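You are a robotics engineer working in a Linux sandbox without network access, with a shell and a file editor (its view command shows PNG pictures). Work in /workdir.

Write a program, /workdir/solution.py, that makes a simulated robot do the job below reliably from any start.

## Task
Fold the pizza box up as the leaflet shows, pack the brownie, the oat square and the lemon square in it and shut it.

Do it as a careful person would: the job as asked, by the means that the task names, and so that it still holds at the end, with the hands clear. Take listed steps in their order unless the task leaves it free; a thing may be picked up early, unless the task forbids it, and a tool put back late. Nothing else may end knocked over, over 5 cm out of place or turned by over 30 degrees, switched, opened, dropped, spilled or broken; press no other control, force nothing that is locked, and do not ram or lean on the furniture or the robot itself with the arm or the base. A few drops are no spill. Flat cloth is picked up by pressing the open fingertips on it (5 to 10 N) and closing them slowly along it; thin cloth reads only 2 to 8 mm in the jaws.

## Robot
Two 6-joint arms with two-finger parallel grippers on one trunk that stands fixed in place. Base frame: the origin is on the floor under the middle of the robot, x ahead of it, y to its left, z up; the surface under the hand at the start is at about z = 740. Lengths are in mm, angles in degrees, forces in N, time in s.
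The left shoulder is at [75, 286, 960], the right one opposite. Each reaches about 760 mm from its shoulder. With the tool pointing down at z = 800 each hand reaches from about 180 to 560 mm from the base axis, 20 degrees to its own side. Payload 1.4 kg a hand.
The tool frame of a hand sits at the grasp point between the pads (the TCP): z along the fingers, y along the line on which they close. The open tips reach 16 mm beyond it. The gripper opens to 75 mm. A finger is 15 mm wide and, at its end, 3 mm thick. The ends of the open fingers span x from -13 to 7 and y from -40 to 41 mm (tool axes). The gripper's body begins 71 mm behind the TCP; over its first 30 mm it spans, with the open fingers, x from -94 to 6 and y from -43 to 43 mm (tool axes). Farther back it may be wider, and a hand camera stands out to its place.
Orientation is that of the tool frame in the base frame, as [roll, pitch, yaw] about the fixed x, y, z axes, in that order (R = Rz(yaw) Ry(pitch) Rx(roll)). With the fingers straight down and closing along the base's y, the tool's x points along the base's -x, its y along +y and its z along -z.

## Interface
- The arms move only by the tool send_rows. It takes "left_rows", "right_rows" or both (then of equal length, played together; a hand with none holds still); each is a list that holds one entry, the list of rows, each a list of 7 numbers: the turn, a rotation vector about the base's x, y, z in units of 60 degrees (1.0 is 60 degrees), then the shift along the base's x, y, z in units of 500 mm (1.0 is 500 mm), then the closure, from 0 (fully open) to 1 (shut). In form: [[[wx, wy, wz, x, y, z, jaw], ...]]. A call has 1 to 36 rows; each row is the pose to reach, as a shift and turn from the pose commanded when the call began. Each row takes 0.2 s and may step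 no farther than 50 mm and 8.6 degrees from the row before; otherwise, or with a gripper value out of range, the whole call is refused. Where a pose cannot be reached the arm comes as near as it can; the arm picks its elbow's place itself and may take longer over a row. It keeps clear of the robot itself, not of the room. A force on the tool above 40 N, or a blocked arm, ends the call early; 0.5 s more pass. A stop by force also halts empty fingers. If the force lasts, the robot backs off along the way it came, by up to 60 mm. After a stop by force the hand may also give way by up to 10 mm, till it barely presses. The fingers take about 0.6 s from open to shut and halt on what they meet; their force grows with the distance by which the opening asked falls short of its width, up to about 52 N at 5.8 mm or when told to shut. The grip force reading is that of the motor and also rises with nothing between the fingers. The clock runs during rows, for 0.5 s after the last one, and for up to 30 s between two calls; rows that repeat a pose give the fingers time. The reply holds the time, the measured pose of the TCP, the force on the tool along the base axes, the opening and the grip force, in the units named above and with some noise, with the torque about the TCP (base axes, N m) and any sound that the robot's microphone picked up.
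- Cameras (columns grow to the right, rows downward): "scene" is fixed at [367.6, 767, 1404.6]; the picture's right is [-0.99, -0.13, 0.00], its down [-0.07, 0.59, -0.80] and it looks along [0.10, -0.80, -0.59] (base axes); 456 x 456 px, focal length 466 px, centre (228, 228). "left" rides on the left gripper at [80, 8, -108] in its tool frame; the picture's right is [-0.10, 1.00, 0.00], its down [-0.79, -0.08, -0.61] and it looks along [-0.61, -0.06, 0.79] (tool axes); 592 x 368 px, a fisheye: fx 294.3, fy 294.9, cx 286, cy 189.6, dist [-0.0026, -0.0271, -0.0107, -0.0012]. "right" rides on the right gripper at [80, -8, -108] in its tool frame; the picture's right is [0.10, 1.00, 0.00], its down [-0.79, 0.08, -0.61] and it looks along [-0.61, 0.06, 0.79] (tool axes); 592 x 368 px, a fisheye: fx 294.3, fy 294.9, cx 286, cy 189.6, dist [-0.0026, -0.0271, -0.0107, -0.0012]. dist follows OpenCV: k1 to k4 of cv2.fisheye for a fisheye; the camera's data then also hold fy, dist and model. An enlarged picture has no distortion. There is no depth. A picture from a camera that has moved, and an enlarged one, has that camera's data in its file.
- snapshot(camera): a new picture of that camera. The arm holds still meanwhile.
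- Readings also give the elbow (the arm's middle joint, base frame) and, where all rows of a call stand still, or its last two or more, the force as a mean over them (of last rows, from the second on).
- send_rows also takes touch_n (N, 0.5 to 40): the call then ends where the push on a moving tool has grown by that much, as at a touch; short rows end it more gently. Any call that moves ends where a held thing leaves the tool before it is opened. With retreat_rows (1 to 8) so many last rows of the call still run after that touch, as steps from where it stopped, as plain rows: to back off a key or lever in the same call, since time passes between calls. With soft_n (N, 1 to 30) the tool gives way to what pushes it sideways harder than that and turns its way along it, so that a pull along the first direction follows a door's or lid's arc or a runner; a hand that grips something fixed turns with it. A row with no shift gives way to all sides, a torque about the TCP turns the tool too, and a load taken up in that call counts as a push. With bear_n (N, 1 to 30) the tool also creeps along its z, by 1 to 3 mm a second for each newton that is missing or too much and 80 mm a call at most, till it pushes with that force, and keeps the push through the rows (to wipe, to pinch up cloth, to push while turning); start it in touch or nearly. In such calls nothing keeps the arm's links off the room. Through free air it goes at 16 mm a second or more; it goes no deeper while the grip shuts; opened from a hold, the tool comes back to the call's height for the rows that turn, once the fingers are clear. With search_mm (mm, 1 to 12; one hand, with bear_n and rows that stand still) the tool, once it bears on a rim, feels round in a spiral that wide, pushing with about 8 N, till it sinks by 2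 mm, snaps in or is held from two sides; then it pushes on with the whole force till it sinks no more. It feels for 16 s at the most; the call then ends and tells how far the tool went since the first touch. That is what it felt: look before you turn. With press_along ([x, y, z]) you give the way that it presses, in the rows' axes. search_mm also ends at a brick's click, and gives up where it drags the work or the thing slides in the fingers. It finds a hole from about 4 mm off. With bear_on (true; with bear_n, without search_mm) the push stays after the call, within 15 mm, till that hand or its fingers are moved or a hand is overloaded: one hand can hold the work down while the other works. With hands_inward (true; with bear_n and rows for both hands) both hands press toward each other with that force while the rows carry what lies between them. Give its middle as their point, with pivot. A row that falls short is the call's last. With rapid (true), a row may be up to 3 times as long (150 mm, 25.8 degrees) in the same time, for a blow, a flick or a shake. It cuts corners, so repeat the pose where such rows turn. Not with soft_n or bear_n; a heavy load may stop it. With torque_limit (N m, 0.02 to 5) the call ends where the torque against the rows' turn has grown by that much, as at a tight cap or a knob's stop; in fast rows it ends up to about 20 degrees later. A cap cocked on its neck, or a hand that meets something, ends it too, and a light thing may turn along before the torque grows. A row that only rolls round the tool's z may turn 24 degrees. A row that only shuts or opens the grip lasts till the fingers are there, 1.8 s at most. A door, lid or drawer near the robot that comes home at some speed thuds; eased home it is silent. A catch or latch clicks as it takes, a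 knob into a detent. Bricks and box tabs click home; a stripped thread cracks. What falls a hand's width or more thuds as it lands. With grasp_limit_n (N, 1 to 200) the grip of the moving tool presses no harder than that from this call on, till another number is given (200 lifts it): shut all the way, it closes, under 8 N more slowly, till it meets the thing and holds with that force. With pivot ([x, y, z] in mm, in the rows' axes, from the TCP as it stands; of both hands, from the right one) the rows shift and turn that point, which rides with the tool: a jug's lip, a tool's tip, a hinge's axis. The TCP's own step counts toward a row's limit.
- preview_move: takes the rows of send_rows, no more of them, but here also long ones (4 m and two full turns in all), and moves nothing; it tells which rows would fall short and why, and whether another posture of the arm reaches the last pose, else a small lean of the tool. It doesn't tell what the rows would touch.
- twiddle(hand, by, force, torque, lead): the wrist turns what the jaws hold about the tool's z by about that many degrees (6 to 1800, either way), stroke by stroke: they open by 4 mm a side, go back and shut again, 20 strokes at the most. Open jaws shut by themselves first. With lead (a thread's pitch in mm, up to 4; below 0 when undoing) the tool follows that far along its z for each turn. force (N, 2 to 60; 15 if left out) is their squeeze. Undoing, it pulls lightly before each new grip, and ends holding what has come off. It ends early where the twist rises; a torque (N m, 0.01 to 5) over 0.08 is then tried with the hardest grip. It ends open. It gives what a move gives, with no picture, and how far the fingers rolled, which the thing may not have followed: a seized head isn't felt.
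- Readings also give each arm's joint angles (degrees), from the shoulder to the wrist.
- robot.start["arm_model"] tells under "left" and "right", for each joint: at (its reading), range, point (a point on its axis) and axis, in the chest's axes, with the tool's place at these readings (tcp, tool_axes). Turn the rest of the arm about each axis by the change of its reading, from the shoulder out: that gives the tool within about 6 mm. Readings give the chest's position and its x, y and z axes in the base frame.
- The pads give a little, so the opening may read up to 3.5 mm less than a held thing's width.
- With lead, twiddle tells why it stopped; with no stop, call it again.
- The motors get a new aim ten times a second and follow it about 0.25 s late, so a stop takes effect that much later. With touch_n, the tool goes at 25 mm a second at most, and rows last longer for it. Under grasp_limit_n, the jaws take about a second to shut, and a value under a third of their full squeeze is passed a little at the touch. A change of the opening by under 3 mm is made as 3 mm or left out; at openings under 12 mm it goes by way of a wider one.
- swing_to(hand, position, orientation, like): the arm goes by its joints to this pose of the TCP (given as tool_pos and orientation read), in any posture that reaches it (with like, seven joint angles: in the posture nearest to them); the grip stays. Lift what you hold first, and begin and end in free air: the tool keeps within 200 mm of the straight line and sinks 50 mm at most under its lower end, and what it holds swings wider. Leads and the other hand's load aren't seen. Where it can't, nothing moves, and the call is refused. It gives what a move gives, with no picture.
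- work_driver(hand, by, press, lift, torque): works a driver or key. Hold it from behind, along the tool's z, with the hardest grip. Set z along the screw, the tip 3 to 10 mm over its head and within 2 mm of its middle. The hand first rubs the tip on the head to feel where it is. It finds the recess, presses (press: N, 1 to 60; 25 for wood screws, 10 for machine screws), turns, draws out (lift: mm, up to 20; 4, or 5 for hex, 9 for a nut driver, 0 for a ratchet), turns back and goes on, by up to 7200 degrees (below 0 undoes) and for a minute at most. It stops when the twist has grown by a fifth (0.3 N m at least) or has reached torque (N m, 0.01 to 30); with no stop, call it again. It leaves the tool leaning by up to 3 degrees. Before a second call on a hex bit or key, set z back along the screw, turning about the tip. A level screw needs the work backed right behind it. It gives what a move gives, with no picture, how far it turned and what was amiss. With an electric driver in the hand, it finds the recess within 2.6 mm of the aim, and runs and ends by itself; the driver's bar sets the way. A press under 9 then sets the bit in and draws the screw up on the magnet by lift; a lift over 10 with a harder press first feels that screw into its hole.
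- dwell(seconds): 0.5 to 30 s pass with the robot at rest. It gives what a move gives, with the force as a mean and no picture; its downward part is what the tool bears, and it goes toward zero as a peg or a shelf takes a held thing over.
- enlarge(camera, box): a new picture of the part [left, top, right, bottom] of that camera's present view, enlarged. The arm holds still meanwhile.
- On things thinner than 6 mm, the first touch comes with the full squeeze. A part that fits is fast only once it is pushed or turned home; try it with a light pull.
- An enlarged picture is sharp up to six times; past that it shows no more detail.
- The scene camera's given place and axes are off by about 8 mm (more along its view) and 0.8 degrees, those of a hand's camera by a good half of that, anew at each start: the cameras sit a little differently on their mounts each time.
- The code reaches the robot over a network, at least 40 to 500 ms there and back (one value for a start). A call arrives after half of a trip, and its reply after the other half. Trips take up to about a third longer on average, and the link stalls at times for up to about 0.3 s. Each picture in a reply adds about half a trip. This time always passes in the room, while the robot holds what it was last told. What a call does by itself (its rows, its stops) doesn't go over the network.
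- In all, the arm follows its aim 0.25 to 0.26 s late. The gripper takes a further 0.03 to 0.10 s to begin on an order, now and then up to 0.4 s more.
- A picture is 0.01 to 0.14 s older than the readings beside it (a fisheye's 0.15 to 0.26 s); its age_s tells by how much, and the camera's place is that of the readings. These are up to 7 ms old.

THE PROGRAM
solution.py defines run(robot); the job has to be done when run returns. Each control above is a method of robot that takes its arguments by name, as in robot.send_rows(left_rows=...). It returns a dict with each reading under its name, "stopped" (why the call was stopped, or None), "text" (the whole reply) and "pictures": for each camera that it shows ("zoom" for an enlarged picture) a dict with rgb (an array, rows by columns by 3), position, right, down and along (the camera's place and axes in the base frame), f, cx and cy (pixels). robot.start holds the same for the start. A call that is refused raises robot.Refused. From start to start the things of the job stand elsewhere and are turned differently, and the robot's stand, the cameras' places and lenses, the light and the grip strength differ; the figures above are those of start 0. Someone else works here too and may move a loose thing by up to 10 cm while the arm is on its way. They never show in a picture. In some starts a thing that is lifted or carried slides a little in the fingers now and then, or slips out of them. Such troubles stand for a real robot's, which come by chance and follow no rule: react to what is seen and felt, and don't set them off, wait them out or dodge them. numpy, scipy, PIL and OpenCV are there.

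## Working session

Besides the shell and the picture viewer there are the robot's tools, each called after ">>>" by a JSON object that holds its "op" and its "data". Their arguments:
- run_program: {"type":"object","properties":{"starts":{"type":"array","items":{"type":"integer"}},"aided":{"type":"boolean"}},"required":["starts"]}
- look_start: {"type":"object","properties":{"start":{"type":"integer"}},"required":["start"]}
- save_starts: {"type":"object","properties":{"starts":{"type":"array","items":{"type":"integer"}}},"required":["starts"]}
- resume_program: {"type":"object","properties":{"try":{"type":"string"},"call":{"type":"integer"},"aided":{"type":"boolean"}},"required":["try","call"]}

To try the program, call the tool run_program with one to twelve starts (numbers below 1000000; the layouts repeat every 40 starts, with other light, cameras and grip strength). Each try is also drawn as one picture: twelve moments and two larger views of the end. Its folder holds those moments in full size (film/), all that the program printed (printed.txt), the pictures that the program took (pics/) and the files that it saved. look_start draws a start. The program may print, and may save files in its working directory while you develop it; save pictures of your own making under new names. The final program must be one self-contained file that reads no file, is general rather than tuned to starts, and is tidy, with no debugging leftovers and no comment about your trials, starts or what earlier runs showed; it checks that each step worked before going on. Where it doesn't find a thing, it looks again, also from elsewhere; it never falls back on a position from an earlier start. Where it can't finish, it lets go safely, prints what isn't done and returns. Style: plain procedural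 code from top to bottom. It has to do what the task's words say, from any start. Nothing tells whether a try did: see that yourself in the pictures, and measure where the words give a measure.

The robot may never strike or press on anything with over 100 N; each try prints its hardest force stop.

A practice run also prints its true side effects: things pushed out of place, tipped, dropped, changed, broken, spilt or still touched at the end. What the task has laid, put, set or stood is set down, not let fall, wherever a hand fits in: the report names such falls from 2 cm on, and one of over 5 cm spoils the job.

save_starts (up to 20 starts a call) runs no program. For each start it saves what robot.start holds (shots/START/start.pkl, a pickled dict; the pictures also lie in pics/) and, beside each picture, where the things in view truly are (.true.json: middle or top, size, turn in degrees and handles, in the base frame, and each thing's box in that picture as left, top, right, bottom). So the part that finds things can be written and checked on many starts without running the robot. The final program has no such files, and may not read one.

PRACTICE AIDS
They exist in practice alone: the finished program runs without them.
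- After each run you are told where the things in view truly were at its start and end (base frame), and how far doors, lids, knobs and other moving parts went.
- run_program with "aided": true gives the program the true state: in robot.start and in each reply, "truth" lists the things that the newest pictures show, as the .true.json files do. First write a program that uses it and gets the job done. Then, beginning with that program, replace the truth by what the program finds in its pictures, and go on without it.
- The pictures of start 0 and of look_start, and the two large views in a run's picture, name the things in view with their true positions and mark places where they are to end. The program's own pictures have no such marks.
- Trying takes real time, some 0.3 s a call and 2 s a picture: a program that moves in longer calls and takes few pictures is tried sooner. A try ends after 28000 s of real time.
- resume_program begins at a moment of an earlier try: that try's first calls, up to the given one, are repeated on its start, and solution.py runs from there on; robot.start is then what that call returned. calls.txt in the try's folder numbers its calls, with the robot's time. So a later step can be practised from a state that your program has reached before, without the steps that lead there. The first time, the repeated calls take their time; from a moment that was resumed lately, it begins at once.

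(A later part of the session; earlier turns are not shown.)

>>> {"op": "run_program", "data": {"starts": [284,289,295,301,306,313,318], "aided": false}}

```text
start 284: the program ran to its end; ended at 1383 s after 493 calls; force stops 0; side effects: none; picture: runs/078_start284/film.png
truly, at the start (base frame, mm): pizza box middle [369.0, 217.0, 741.0], turned -87.0 degrees; brownie middle [572.0, -66.0, 761.0], turned 132.0 degrees; pizza box inside top [371.0, 217.0, 743.0], turned -87.0 degrees; oat square middle [502.0, -122.0, 761.0], turned 122.0 degrees; lemon square middle [431.0, -178.0, 761.0], turned 131.0 degrees; pizza box right front ear middle [267.0, 111.0, 741.0], turned to -0.0 degrees (shut 90.0, open 0.0); pizza box right side middle [374.0, 117.0, 741.0], turned to -0.0 degrees (shut 90.0, open 0.0); pizza box front wall middle [264.0, 211.0, 741.0], turned to -0.0 degrees (shut 90.0, open 0.0); pizza box wall top middle [237.0, 210.0, 741.0], turned to -0.0 degrees (shut 90.0, open 0.0); pizza box inner wall middle [211.0, 208.0, 741.0], turned to -0.0 degrees (shut 90.0, open 0.0); serving board middle [502.0, -122.0, 746.0], turned 128.0 degrees; pizza box left front ear middle [256.0, 311.0, 741.0], turned to -0.0 degrees (shut 90.0, open 0.0); pizza box right back ear middle [479.0, 123.0, 741.0], turned to 0.0 degrees (shut 90.0, open 0.0); pizza box left side middle [364.0, 317.0, 741.0], turned to -0.0 degrees (shut 90.0, open 0.0); pizza box back wall middle [474.0, 223.0, 741.0], turned to -0.0 degrees (shut 90.0, open 0.0); pizza box left back ear middle [468.0, 322.0, 741.0], turned to 0.0 degrees (shut 90.0, open 0.0)
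truly, at the end (base frame, mm): pizza box middle [373.0, 150.0, 741.0], turned -89.0 degrees; pizza box inside top [375.0, 150.0, 743.0], turned -89.0 degrees; carbon cartridge middle [389.0, 445.0, 790.0], turned -90.0 degrees; mineral cartridge middle [474.0, 445.0, 790.0], turned -90.0 degrees; blue tray middle [414.0, -438.0, 755.0], turned -90.0 degrees; pizza box left side middle [371.0, 227.0, 765.0], turned to 89.6 degrees (shut 90.0, open 0.0); seal board middle [349.0, 685.0, 750.0], turned -90.0 degrees; pizza box left lid wing middle [374.0, 223.0, 766.0], turned to 87.7 degrees (shut 90.0, open 0.0); sediment cartridge middle [559.0, 445.0, 790.0], turned -90.0 degrees; pizza box wall top middle [295.0, 149.0, 789.0], turned to 88.2 degrees (shut 90.0, open 0.0); pizza box front wall middle [291.0, 149.0, 765.0], turned to 89.4 degrees (shut 90.0, open 0.0); pizza box lid flap middle [307.0, 149.0, 762.0], turned to 103.3 degrees (shut 90.0, open 0.0); pizza box lid middle [378.0, 150.0, 785.0], turned to 92.3 degrees (shut 90.0, open 0.0); sponge rack middle [314.0, -650.0, 769.0], turned -87.0 degrees; filter base middle [510.0, 685.0, 774.0], turned -90.0 degrees; serving board middle [502.0, -122.0, 746.0], turned 129.0 degrees
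truly, parts that move: pizza box right front ear turns from 90 (shut) to 0 (open) degrees: -0 at the start, -41.3 to 165.7 on the way, 89.6 at the end; pizza box right side turns from 90 (shut) to 0 (open) degrees: -0 at the start, -0 to 152.3 on the way, 89.6 at the end; pizza box front wall turns from 90 (shut) to 0 (open) degrees: -0 at the start, -5.3 to 90.6 on the way, 89.4 at the end; pizza box wall top turns from 90 (shut) to 0 (open) degrees: -0 at the start, -0.1 to 93.9 on the way, 88.2 at the end; pizza box inner wall turns from 90 (shut) to 0 (open) degrees: -0 at the start, -0 to 110.1 on the way, 90.9 at the end; pizza box left front ear turns from 90 (shut) to 0 (open) degrees: -0 at the start, -33.7 to 163.9 on the way, 89.6 at the end; pizza box right back ear turns from 90 (shut) to 0 (open) degrees: 0 at the start, -41.8 to 162.5 on the way, 91.9 at the end; pizza box left side turns from 90 (shut) to 0 (open) degrees: -0 at the start, -0 to 150.3 on the way, 89.6 at the end

start 289: the program ran to its end; ended at 1628 s after 687 calls; force stops 2, the hardest at 40 N; side effects: none; picture: runs/078_start289/film.png
truly, at the start (base frame, mm): pizza box middle [440.0, 198.0, 741.0], turned -76.0 degrees; brownie middle [303.0, -113.0, 761.0], turned -55.0 degrees; pizza box inside top [442.0, 198.0, 743.0], turned -76.0 degrees; oat square middle [380.0, -67.0, 761.0], turned -65.0 degrees; lemon square middle [457.0, -21.0, 761.0], turned -56.0 degrees; serving board middle [380.0, -67.0, 746.0], turned -59.0 degrees; pizza box left front ear middle [311.0, 268.0, 741.0], turned to -0.0 degrees (shut 90.0, open 0.0); pizza box front wall middle [338.0, 172.0, 741.0], turned to -0.0 degrees (shut 90.0, open 0.0); pizza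 box wall top middle [312.0, 165.0, 741.0], turned to -0.0 degrees (shut 90.0, open 0.0); pizza box inner wall middle [286.0, 159.0, 741.0], turned to 0.0 degrees (shut 90.0, open 0.0); pizza box left side middle [416.0, 295.0, 741.0], turned to -0.0 degrees (shut 90.0, open 0.0); carbon cartridge middle [339.0, 445.0, 790.0], turned -90.0 degrees; pizza box right front ear middle [360.0, 74.0, 741.0], turned to -0.0 degrees (shut 90.0, open 0.0); mineral cartridge middle [424.0, 445.0, 790.0], turned -90.0 degrees; pizza box right side middle [464.0, 100.0, 741.0], turned to -0.0 degrees (shut 90.0, open 0.0); pizza box left back ear middle [517.0, 320.0, 741.0], turned to 0.0 degrees (shut 90.0, open 0.0)
truly, at the end (base frame, mm): pizza box middle [358.0, 157.0, 741.0], turned -91.0 degrees; pizza box inside top [360.0, 157.0, 743.0], turned -91.0 degrees; carbon cartridge middle [339.0, 445.0, 790.0], turned -90.0 degrees; mineral cartridge middle [424.0, 445.0, 790.0], turned -90.0 degrees; blue tray middle [364.0, -438.0, 755.0], turned -90.0 degrees; sediment cartridge middle [509.0, 445.0, 790.0], turned -90.0 degrees; pizza box left side middle [359.0, 234.0, 765.0], turned to 89.7 degrees (shut 90.0, open 0.0); pizza box left lid wing middle [361.0, 230.0, 766.0], turned to 87.7 degrees (shut 90.0, open 0.0); pizza box left front ear middle [280.0, 206.0, 765.0], turned to 89.6 degrees (shut 90.0, open 0.0); pizza box wall top middle [279.0, 158.0, 789.0], turned to 87.2 degrees (shut 90.0, open 0.0); filter base middle [460.0, 685.0, 774.0], turned -90.0 degrees; serving board middle [381.0, -70.0, 746.0], turned -59.0 degrees; pizza box front wall middle [276.0, 158.0, 765.0], turned to 89.4 degrees (shut 90.0, open 0.0); pizza box inner wall middle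 [283.0, 158.0, 766.0], turned to 91.9 degrees (shut 90.0, open 0.0); pizza box lid flap middle [292.0, 158.0, 762.0], turned to 103.2 degrees (shut 90.0, open 0.0); pizza box lid middle [362.0, 157.0, 785.0], turned to 92.3 degrees (shut 90.0, open 0.0)
truly, parts that move: pizza box left front ear turns from 90 (shut) to 0 (open) degrees: -0 at the start, -16.6 to 163.6 on the way, 89.6 at the end; pizza box front wall turns from 90 (shut) to 0 (open) degrees: -0 at the start, -0.1 to 90.7 on the way, 89.4 at the end; pizza box wall top turns from 90 (shut) to 0 (open) degrees: -0 at the start, -0.2 to 90.4 on the way, 87.2 at the end; pizza box inner wall turns from 90 (shut) to 0 (open) degrees: 0 at the start, -0.1 to 111.3 on the way, 91.9 at the end; pizza box left side turns from 90 (shut) to 0 (open) degrees: -0 at the start, -0 to 143.9 on the way, 89.7 at the end; pizza box right front ear turns from 90 (shut) to 0 (open) degrees: -0 at the start, -22.9 to 167.9 on the way, 89.6 at the end; pizza box right side turns from 90 (shut) to 0 (open) degrees: -0 at the start, -0 to 145.9 on the way, 89.6 at the end; pizza box left back ear turns from 90 (shut) to 0 (open) degrees: 0 at the start, -16.9 to 166.8 on the way, 94.9 at the end
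Setback: stopped in row 4 (left hand): the force on the tool passed its limit at 40 N (the readings are from after the stop); the commanded pose is now the measured one
Setback: stopped in row 15 (left hand): the force on the tool passed its limit at 40 N (the readings are from after the stop); the commanded pose is now the measured one
Setback: the box has moved
Setback: the box has moved
Setback: no cake is in the jaws
Setback: no cake is in the jaws
Setback: no cake is in the jaws

start 295: the program ran to its end; ended at 1616 s after 587 calls; force stops 1, the hardest at 40 N; side effects: none; picture: runs/078_start295/film.png
truly, at the start (base frame, mm): pizza box middle [402.0, 86.0, 741.0], turned -104.0 degrees; brownie middle [443.0, -268.0, 761.0], turned -84.0 degrees; pizza box inside top [404.0, 86.0, 743.0], turned -104.0 degrees; oat square middle [533.0, -264.0, 761.0], turned -94.0 degrees; lemon square middle [623.0, -261.0, 761.0], turned -85.0 degrees; pizza box right front ear middle [274.0, 14.0, 741.0], turned to -0.0 degrees (shut 90.0, open 0.0); pizza box front wall middle [300.0, 111.0, 741.0], turned to -0.0 degrees (shut 90.0, open 0.0); pizza box wall top middle [274.0, 117.0, 741.0], turned to -0.0 degrees (shut 90.0, open 0.0); pizza box inner wall middle [248.0, 123.0, 741.0], turned to 0.0 degrees (shut 90.0, open 0.0); pizza box right side middle [379.0, -11.0, 741.0], turned to -0.0 degrees (shut 90.0, open 0.0); pizza box left front ear middle [321.0, 209.0, 741.0], turned to -0.0 degrees (shut 90.0, open 0.0); pizza box left side middle [426.0, 183.0, 741.0], turned to -0.0 degrees (shut 90.0, open 0.0); pizza box right back ear middle [481.0, -36.0, 741.0], turned to 0.0 degrees (shut 90.0, open 0.0); pizza box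 back wall middle [505.0, 61.0, 741.0], turned to -0.0 degrees (shut 90.0, open 0.0); carbon cartridge middle [339.0, 295.0, 790.0], turned -90.0 degrees; mineral cartridge middle [424.0, 295.0, 790.0], turned -90.0 degrees
truly, at the end (base frame, mm): pizza box inside top [360.0, 55.0, 743.0], turned -92.0 degrees; carbon cartridge middle [339.0, 295.0, 790.0], turned -90.0 degrees; mineral cartridge middle [424.0, 295.0, 790.0], turned -90.0 degrees; seal board middle [299.0, 535.0, 750.0], turned -90.0 degrees; sediment cartridge middle [509.0, 295.0, 790.0], turned -90.0 degrees; pizza box left side middle [361.0, 131.0, 765.0], turned to 89.9 degrees (shut 90.0, open 0.0); pizza box left lid wing middle [363.0, 127.0, 766.0], turned to 87.8 degrees (shut 90.0, open 0.0); filter base middle [460.0, 535.0, 774.0], turned -90.0 degrees; blue tray middle [364.0, -588.0, 755.0], turned -90.0 degrees; pizza box wall top middle [280.0, 57.0, 789.0], turned to 82.5 degrees (shut 90.0, open 0.0); serving board middle [533.0, -264.0, 746.0], turned -88.0 degrees; pizza box front wall middle [277.0, 57.0, 765.0], turned to 89.4 degrees (shut 90.0, open 0.0); pizza box inner wall middle [284.0, 57.0, 766.0], turned to 96.6 degrees (shut 90.0, open 0.0); pizza box lid middle [363.0, 54.0, 785.0], turned to 92.3 degrees (shut 90.0, open 0.0); pizza box right side middle [356.0, -22.0, 765.0], turned to 89.9 degrees (shut 90.0, open 0.0); gooseneck spout middle [601.0, 295.0, 841.0], turned -90.0 degrees
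truly, parts that move: pizza box right front ear turns from 90 (shut) to 0 (open) degrees: -0 at the start, -23.1 to 166.5 on the way, 89.6 at the end; pizza box front wall turns from 90 (shut) to 0 (open) degrees: -0 at the start, -0.1 to 90.7 on the way, 89.4 at the end; pizza box wall top turns from 90 (shut) to 0 (open) degrees: -0 at the start, -0.1 to 89.8 on the way, 82.5 at the end; pizza box inner wall turns from 90 (shut) to 0 (open) degrees: 0 at the start, 0 to 110.3 on the way, 96.6 at the end; pizza box right side turns from 90 (shut) to 0 (open) degrees: -0 at the start, -0 to 146.6 on the way, 89.9 at the end; pizza box left front ear turns from 90 (shut) to 0 (open) degrees: -0 at the start, -24.8 to 164.8 on the way, 89.6 at the end; pizza box left side turns from 90 (shut) to 0 (open) degrees: -0 at the start, -0 to 147.2 on the way, 89.9 at the end; pizza box right back ear turns from 90 (shut) to 0 (open) degrees: 0 at the start, -23.5 to 164.8 on the way, 94 at the end
Setback: stopped in row 18 (left hand): the force on the tool passed its limit at 40 N (the readings are from after the stop); the commanded pose is now the measured one
Setback: a pose is beyond the left arm
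Setback: the box has moved

start 301: the program ran to its end; ended at 1288 s after 536 calls; force stops 1, the hardest at 40 N; side effects: none; picture: runs/078_start301/film.png
truly, at the start (base frame, mm): pizza box middle [422.0, 178.0, 741.0], turned -94.0 degrees; brownie middle [511.0, -44.0, 761.0], turned -166.0 degrees; pizza box inside top [424.0, 178.0, 743.0], turned -94.0 degrees; oat square middle [526.0, -132.0, 761.0], turned -176.0 degrees; lemon square middle [540.0, -221.0, 761.0], turned -167.0 degrees; pizza box right front ear middle [309.0, 85.0, 741.0], turned to -0.0 degrees (shut 90.0, open 0.0); pizza box front wall middle [317.0, 185.0, 741.0], turned to -0.0 degrees (shut 90.0, open 0.0); pizza box wall top middle [290.0, 187.0, 741.0], turned to -0.0 degrees (shut 90.0, open 0.0); pizza box inner wall middle [264.0, 188.0, 741.0], turned to 0.0 degrees (shut 90.0, open 0.0); blue tray middle [414.0, -488.0, 755.0], turned -90.0 degrees; pizza box right side middle [416.0, 78.0, 741.0], turned to -0.0 degrees (shut 90.0, open 0.0); pizza box left front ear middle [321.0, 285.0, 741.0], turned to -0.0 degrees (shut 90.0, open 0.0); sponge rack middle [314.0, -700.0, 769.0], turned -87.0 degrees; pizza box left side middle [429.0, 278.0, 741.0], turned to -0.0 degrees (shut 90.0, open 0.0); pizza box right back ear middle [521.0, 72.0, 741.0], turned to 0.0 degrees (shut 90.0, open 0.0); pizza box back wall middle [527.0, 172.0, 741.0], turned to -0.0 degrees (shut 90.0, open 0.0)
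truly, at the end (base frame, mm): pizza box inside top [383.0, 104.0, 743.0], turned -92.0 degrees; carbon cartridge middle [390.0, 395.0, 790.0], turned -89.0 degrees; seal ring middle [349.0, 543.0, 762.0], turned -90.0 degrees; mineral cartridge middle [474.0, 395.0, 790.0], turned -90.0 degrees; blue tray middle [414.0, -488.0, 755.0], turned -90.0 degrees; seal ring middle [349.0, 635.0, 762.0], turned -90.0 degrees; seal board middle [349.0, 635.0, 750.0], turned -90.0 degrees; pizza box left side middle [385.0, 181.0, 765.0], turned to 89.6 degrees (shut 90.0, open 0.0); pizza box left lid wing middle [387.0, 177.0, 766.0], turned to 87.7 degrees (shut 90.0, open 0.0); sediment cartridge middle [559.0, 395.0, 790.0], turned -90.0 degrees; pizza box wall top middle [303.0, 108.0, 789.0], turned to 82.9 degrees (shut 90.0, open 0.0); pizza box front wall middle [300.0, 108.0, 765.0], turned to 89.4 degrees (shut 90.0, open 0.0); pizza box inner wall middle [307.0, 108.0, 766.0], turned to 96.1 degrees (shut 90.0, open 0.0); pizza box lid flap middle [315.0, 107.0, 762.0], turned to 103.2 degrees (shut 90.0, open 0.0); pizza box lid middle [386.0, 104.0, 785.0], turned to 92.3 degrees (shut 90.0, open 0.0); seal ring middle [349.0, 727.0, 762.0], turned -90.0 degrees
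truly, parts that move: pizza box right front ear turns from 90 (shut) to 0 (open) degrees: -0 at the start, -32 to 166.2 on the way, 89.6 at the end; pizza box front wall turns from 90 (shut) to 0 (open) degrees: -0 at the start, -5.5 to 90.7 on the way, 89.4 at the end; pizza box wall top turns from 90 (shut) to 0 (open) degrees: -0 at the start, -0.1 to 90.5 on the way, 82.9 at the end; pizza box inner wall turns from 90 (shut) to 0 (open) degrees: 0 at the start, -0.1 to 106.2 on the way, 96.1 at the end; pizza box right side turns from 90 (shut) to 0 (open) degrees: -0 at the start, -0 to 149.9 on the way, 89.6 at the end; pizza box left front ear turns from 90 (shut) to 0 (open) degrees: -0 at the start, -31.6 to 165.2 on the way, 89.6 at the end; pizza box left side turns from 90 (shut) to 0 (open) degrees: -0 at the start, -0 to 149.8 on the way, 89.6 at the end; pizza box right back ear turns from 90 (shut) to 0 (open) degrees: 0 at the start, -32.6 to 162.9 on the way, 92.8 at the end
Setback: stopped in row 3 (left hand): the force on the tool passed its limit at 40 N (the readings are from after the stop); the commanded pose is now the measured one

start 306: the program ran to its end; ended at 1384 s after 569 calls; force stops 2, the hardest at 40 N; side effects: none; picture: runs/078_start306/film.png
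truly, at the start (base frame, mm): pizza box middle [379.0, 68.0, 741.0], turned -85.0 degrees; brownie middle [440.0, -284.0, 761.0], turned -40.0 degrees; pizza box inside top [381.0, 68.0, 743.0], turned -85.0 degrees; oat square middle [502.0, -219.0, 761.0], turned -50.0 degrees; lemon square middle [565.0, -154.0, 761.0], turned -41.0 degrees; pizza box front wall middle [274.0, 58.0, 741.0], turned to -0.0 degrees (shut 90.0, open 0.0); pizza box wall top middle [248.0, 56.0, 741.0], turned to -0.0 degrees (shut 90.0, open 0.0); pizza box inner wall middle [221.0, 53.0, 741.0], turned to -0.0 degrees (shut 90.0, open 0.0); pizza box right front ear middle [282.0, -42.0, 741.0], turned to -0.0 degrees (shut 90.0, open 0.0); pizza box left front ear middle [263.0, 158.0, 741.0], turned to -0.0 degrees (shut 90.0, open 0.0); pizza box right side middle [389.0, -32.0, 741.0], turned to 0.0 degrees (shut 90.0, open 0.0); pizza box left side middle [370.0, 168.0, 741.0], turned to 0.0 degrees (shut 90.0, open 0.0); pizza box back wall middle [484.0, 78.0, 741.0], turned to -0.0 degrees (shut 90.0, open 0.0); pizza box right back ear middle [493.0, -21.0, 741.0], turned to 0.0 degrees (shut 90.0, open 0.0); pizza box left back ear middle [474.0, 178.0, 741.0], turned to 0.0 degrees (shut 90.0, open 0.0); blue tray middle [464.0, -538.0, 755.0], turned -90.0 degrees
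truly, at the end (base frame, mm): pizza box middle [421.0, 118.0, 741.0], turned -87.0 degrees; pizza box inside top [423.0, 118.0, 743.0], turned -87.0 degrees; seal ring middle [399.0, 493.0, 762.0], turned -90.0 degrees; carbon cartridge middle [439.0, 345.0, 790.0], turned -90.0 degrees; seal ring middle [399.0, 585.0, 762.0], turned -90.0 degrees; seal board middle [399.0, 585.0, 750.0], turned -90.0 degrees; mineral cartridge middle [524.0, 345.0, 790.0], turned -90.0 degrees; pizza box left side middle [417.0, 195.0, 765.0], turned to 89.6 degrees (shut 90.0, open 0.0); pizza box left lid wing middle [420.0, 191.0, 766.0], turned to 87.7 degrees (shut 90.0, open 0.0); serving board middle [502.0, -219.0, 746.0], turned -44.0 degrees; pizza box wall top middle [343.0, 114.0, 788.0], turned to 91.1 degrees (shut 90.0, open 0.0); blue tray middle [464.0, -538.0, 755.0], turned -90.0 degrees; pizza box front wall middle [339.0, 114.0, 765.0], turned to 89.4 degrees (shut 90.0, open 0.0); pizza box inner wall middle [347.0, 114.0, 765.0], turned to 88.0 degrees (shut 90.0, open 0.0); pizza box lid flap middle [355.0, 115.0, 762.0], turned to 103.2 degrees (shut 90.0, open 0.0); pizza box lid middle [426.0, 118.0, 785.0], turned to 92.4 degrees (shut 90.0, open 0.0)
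truly, parts that move: pizza box front wall turns from 90 (shut) to 0 (open) degrees: -0 at the start, -4.3 to 90.7 on the way, 89.4 at the end; pizza box wall top turns from 90 (shut) to 0 (open) degrees: -0 at the start, -0.1 to 94.4 on the way, 91.1 at the end; pizza box inner wall turns from 90 (shut) to 0 (open) degrees: -0 at the start, -0 to 109.8 on the way, 88 at the end; pizza box right front ear turns from 90 (shut) to 0 (open) degrees: -0 at the start, -22.4 to 164.8 on the way, 89.6 at the end; pizza box left front ear turns from 90 (shut) to 0 (open) degrees: -0 at the start, -33.7 to 165 on the way, 89.6 at the end; pizza box right side turns from 90 (shut) to 0 (open) degrees: 0 at the start, 0 to 146.4 on the way, 89.5 at the end; pizza box left side turns from 90 (shut) to 0 (open) degrees: 0 at the start, 0 to 150.3 on the way, 89.6 at the end; pizza box back wall turns from 90 (shut) to 0 (open) degrees: -0 at the start, -1.7 to 90.5 on the way, 90.5 at the end
Setback: stopped in row 5 (left hand): the force on the tool passed its limit at 40 N (the readings are from after the stop); the commanded pose is now the measured one
Setback: stopped in row 10 (left hand): the force on the tool passed its limit at 40 N (the readings are from after the stop); the commanded pose is now the measured one
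Setback: the box has moved

start 313: the program ran to its end; ended at 1547 s after 543 calls; force stops 3, the hardest at 40 N; side effects: none; picture: runs/078_start313/film.png
truly, at the start (base frame, mm): pizza box middle [437.0, 148.0, 741.0], turned -97.0 degrees; brownie middle [607.0, -60.0, 761.0], turned 156.0 degrees; pizza box inside top [439.0, 148.0, 743.0], turned -97.0 degrees; oat square middle [564.0, -139.0, 761.0], turned 146.0 degrees; lemon square middle [522.0, -219.0, 761.0], turned 155.0 degrees; pizza box right front ear middle [318.0, 62.0, 741.0], turned to -0.0 degrees (shut 90.0, open 0.0); pizza box front wall middle [333.0, 161.0, 741.0], turned to -0.0 degrees (shut 90.0, open 0.0); pizza box wall top middle [306.0, 164.0, 741.0], turned to -0.0 degrees (shut 90.0, open 0.0); pizza box inner wall middle [280.0, 168.0, 741.0], turned to 0.0 degrees (shut 90.0, open 0.0); blue tray middle [414.0, -488.0, 755.0], turned -90.0 degrees; pizza box right side middle [425.0, 48.0, 741.0], turned to -0.0 degrees (shut 90.0, open 0.0); pizza box left front ear middle [343.0, 260.0, 741.0], turned to -0.0 degrees (shut 90.0, open 0.0); sponge rack middle [314.0, -700.0, 769.0], turned -87.0 degrees; pizza box left side middle [449.0, 247.0, 741.0], turned to -0.0 degrees (shut 90.0, open 0.0); pizza box right back ear middle [528.0, 36.0, 741.0], turned to 0.0 degrees (shut 90.0, open 0.0); soap dispenser middle [544.0, -665.0, 789.0], turned -90.0 degrees
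truly, at the end (base frame, mm): pizza box inside top [360.0, 137.0, 743.0], turned -92.0 degrees; carbon cartridge middle [389.0, 395.0, 790.0], turned -90.0 degrees; mineral cartridge middle [474.0, 395.0, 790.0], turned -90.0 degrees; seal board middle [349.0, 635.0, 750.0], turned -90.0 degrees; blue tray middle [414.0, -488.0, 755.0], turned -90.0 degrees; pizza box left side middle [361.0, 213.0, 765.0], turned to 89.7 degrees (shut 90.0, open 0.0); pizza box left lid wing middle [363.0, 209.0, 766.0], turned to 87.7 degrees (shut 90.0, open 0.0); pizza box wall top middle [280.0, 140.0, 789.0], turned to 78.3 degrees (shut 90.0, open 0.0); sediment cartridge middle [559.0, 395.0, 790.0], turned -90.0 degrees; pizza box inner wall middle [283.0, 140.0, 767.0], turned to 100.7 degrees (shut 90.0, open 0.0); pizza box front wall middle [276.0, 140.0, 765.0], turned to 89.5 degrees (shut 90.0, open 0.0); pizza box lid flap middle [292.0, 140.0, 762.0], turned to 103.2 degrees (shut 90.0, open 0.0); filter base middle [510.0, 635.0, 774.0], turned -90.0 degrees; pizza box lid middle [363.0, 137.0, 785.0], turned to 92.3 degrees (shut 90.0, open 0.0); pizza box back wall middle [439.0, 134.0, 765.0], turned to 90.6 degrees (shut 90.0, open 0.0); sponge rack middle [314.0, -700.0, 769.0], turned -87.0 degrees
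truly, parts that move: pizza box right front ear turns from 90 (shut) to 0 (open) degrees: -0 at the start, -11.6 to 163.3 on the way, 89.6 at the end; pizza box front wall turns from 90 (shut) to 0 (open) degrees: -0 at the start, -0.1 to 90.8 on the way, 89.5 at the end; pizza box wall top turns from 90 (shut) to 0 (open) degrees: -0 at the start, -0.2 to 91.2 on the way, 78.3 at the end; pizza box inner wall turns from 90 (shut) to 0 (open) degrees: 0 at the start, -0.1 to 110.4 on the way, 100.7 at the end; pizza box right side turns from 90 (shut) to 0 (open) degrees: -0 at the start, -0 to 141.5 on the way, 89.7 at the end; pizza box left front ear turns from 90 (shut) to 0 (open) degrees: -0 at the start, -11.1 to 167.5 on the way, 89.6 at the end; pizza box left side turns from 90 (shut) to 0 (open) degrees: -0 at the start, -0 to 141.2 on the way, 89.7 at the end; pizza box right back ear turns from 90 (shut) to 0 (open) degrees: 0 at the start, -11.9 to 161.4 on the way, 92.6 at the end
Setback: stopped in row 7 (left hand): the force on the tool passed its limit at 40 N (the readings are from after the stop); the commanded pose is now the measured one
Setback: stopped in row 7 (left hand): the force on the tool passed its limit at 40 N (the readings are from after the stop); the commanded pose is now the measured one
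Setback: stopped in row 30 (left hand): the force on the tool passed its limit at 40 N (the readings are from after the stop); the commanded pose is now the measured one

start 318: the program ran to its end; ended at 2024 s after 770 calls; force stops 2, the hardest at 40 N; side effects: none; picture: runs/078_start318/film.png
truly, at the start (base frame, mm): pizza box middle [420.0, 211.0, 741.0], turned -76.0 degrees; brownie middle [557.0, -205.0, 761.0], turned 18.0 degrees; pizza box inside top [422.0, 211.0, 743.0], turned -76.0 degrees; oat square middle [535.0, -118.0, 761.0], turned 8.0 degrees; lemon square middle [512.0, -31.0, 761.0], turned 17.0 degrees; blue tray middle [364.0, -438.0, 755.0], turned -90.0 degrees; pizza box wall top middle [292.0, 179.0, 741.0], turned to -0.0 degrees (shut 90.0, open 0.0); pizza box front wall middle [318.0, 186.0, 741.0], turned to -0.0 degrees (shut 90.0, open 0.0); pizza box inner wall middle [266.0, 173.0, 741.0], turned to 0.0 degrees (shut 90.0, open 0.0); soap dispenser middle [494.0, -615.0, 789.0], turned -90.0 degrees; pizza box right front ear middle [340.0, 88.0, 741.0], turned to -0.0 degrees (shut 90.0, open 0.0); sponge rack middle [264.0, -650.0, 769.0], turned -87.0 degrees; pizza box left front ear middle [292.0, 282.0, 741.0], turned to -0.0 degrees (shut 90.0, open 0.0); tidy base middle [374.0, -700.0, 754.0], turned -90.0 degrees; pizza box right side middle [444.0, 113.0, 741.0], turned to -0.0 degrees (shut 90.0, open 0.0); pizza box left side middle [396.0, 308.0, 741.0], turned to -0.0 degrees (shut 90.0, open 0.0)
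truly, at the end (base frame, mm): pizza box middle [342.0, 128.0, 741.0], turned -100.0 degrees; lemon square middle [312.0, 132.0, 752.0], turned -8.0 degrees; carbon cartridge middle [339.0, 445.0, 790.0], turned -90.0 degrees; mineral cartridge middle [424.0, 445.0, 790.0], turned -90.0 degrees; seal ring middle [299.0, 593.0, 762.0], turned -90.0 degrees; blue tray middle [364.0, -438.0, 755.0], turned -90.0 degrees; sediment cartridge middle [509.0, 445.0, 790.0], turned -90.0 degrees; pizza box left lid wing middle [357.0, 199.0, 793.0], turned to 87.3 degrees (shut 90.0, open 0.0); seal ring middle [299.0, 685.0, 762.0], turned -90.0 degrees; pizza box left side middle [355.0, 203.0, 765.0], turned to 89.2 degrees (shut 90.0, open 0.0); seal board middle [299.0, 685.0, 750.0], turned -90.0 degrees; pizza box lid flap middle [279.0, 138.0, 811.0], turned to 102.0 degrees (shut 90.0, open 0.0); pizza box wall top middle [264.0, 141.0, 789.0], turned to 86.3 degrees (shut 90.0, open 0.0); pizza box front wall middle [261.0, 142.0, 765.0], turned to 89.4 degrees (shut 90.0, open 0.0); pizza box inner wall middle [268.0, 140.0, 766.0], turned to 92.8 degrees (shut 90.0, open 0.0); pizza box lid middle [353.0, 126.0, 809.0], turned to 78.6 degrees (shut 90.0, open 0.0)
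truly, parts that move: pizza box wall top turns from 90 (shut) to 0 (open) degrees: -0 at the start, -0.1 to 93.4 on the way, 86.3 at the end; pizza box front wall turns from 90 (shut) to 0 (open) degrees: -0 at the start, -3.8 to 90.8 on the way, 89.4 at the end; pizza box inner wall turns from 90 (shut) to 0 (open) degrees: 0 at the start, -0.1 to 107.2 on the way, 92.8 at the end; pizza box right front ear turns from 90 (shut) to 0 (open) degrees: -0 at the start, -18.2 to 165 on the way, 89.6 at the end; pizza box left front ear turns from 90 (shut) to 0 (open) degrees: -0 at the start, -17.6 to 165.4 on the way, 89.6 at the end; pizza box right side turns from 90 (shut) to 0 (open) degrees: -0 at the start, -0 to 143.4 on the way, 89.1 at the end; pizza box left side turns from 90 (shut) to 0 (open) degrees: -0 at the start, -0 to 144.3 on the way, 89.2 at the end; pizza box back wall turns from 90 (shut) to 0 (open) degrees: -0 at the start, -1.7 to 88.2 on the way, 85.7 at the end
Setback: stopped in row 6 (left hand): the force on the tool passed its limit at 40 N (the readings are from after the stop); the commanded pose is now the measured one
Setback: stopped in row 16 (left hand): the force on the tool passed its limit at 40 N (the readings are from after the stop); the commanded pose is now the measured one
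Setback: stopped in row 3 (left hand): the held thing left the tool; the commanded pose is now the measured one
Setback: no cake is in the jaws
Setback: the box has moved
Setback: the cake has moved
Setback: the box has moved
Stopped because the lid does not stay shut. Not done: shutting the lid.
```

```bash
cd /workdir && cmp solution.py tmp/clean_078.py && echo same && python -c "
import cv2,numpy as np,glob
f=lambda s:cv2.resize(cv2.imread(f'runs/078_start{s}/film.png')[600:,120:520],(320,320))
a=[f(s) for s in (284,289,295,301,306,313,318)]+[cv2.resize(cv2.imread(sorted(glob.glob('runs/078_start318/pics/*.png'))[-1]),(320,320))]
cv2.imwrite('tmp/v.png',np.vstack([np.hstack(a[:4]),np.hstack(a[4:])]))"
```

```text
same
```

View /workdir/tmp/v.png

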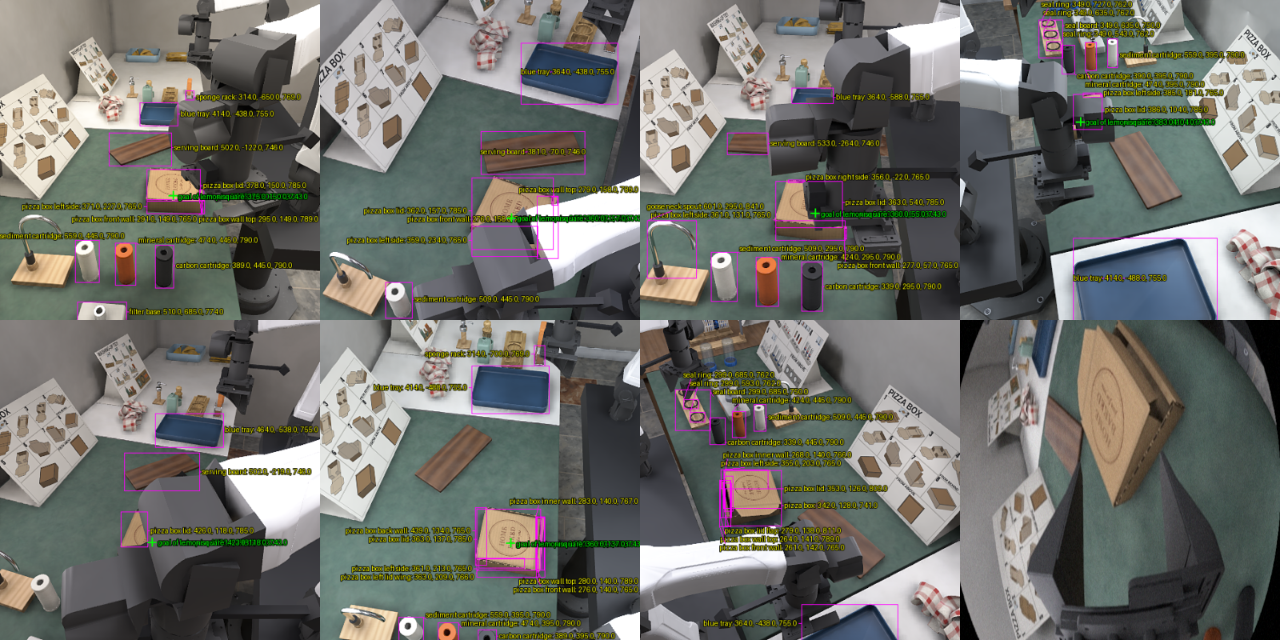

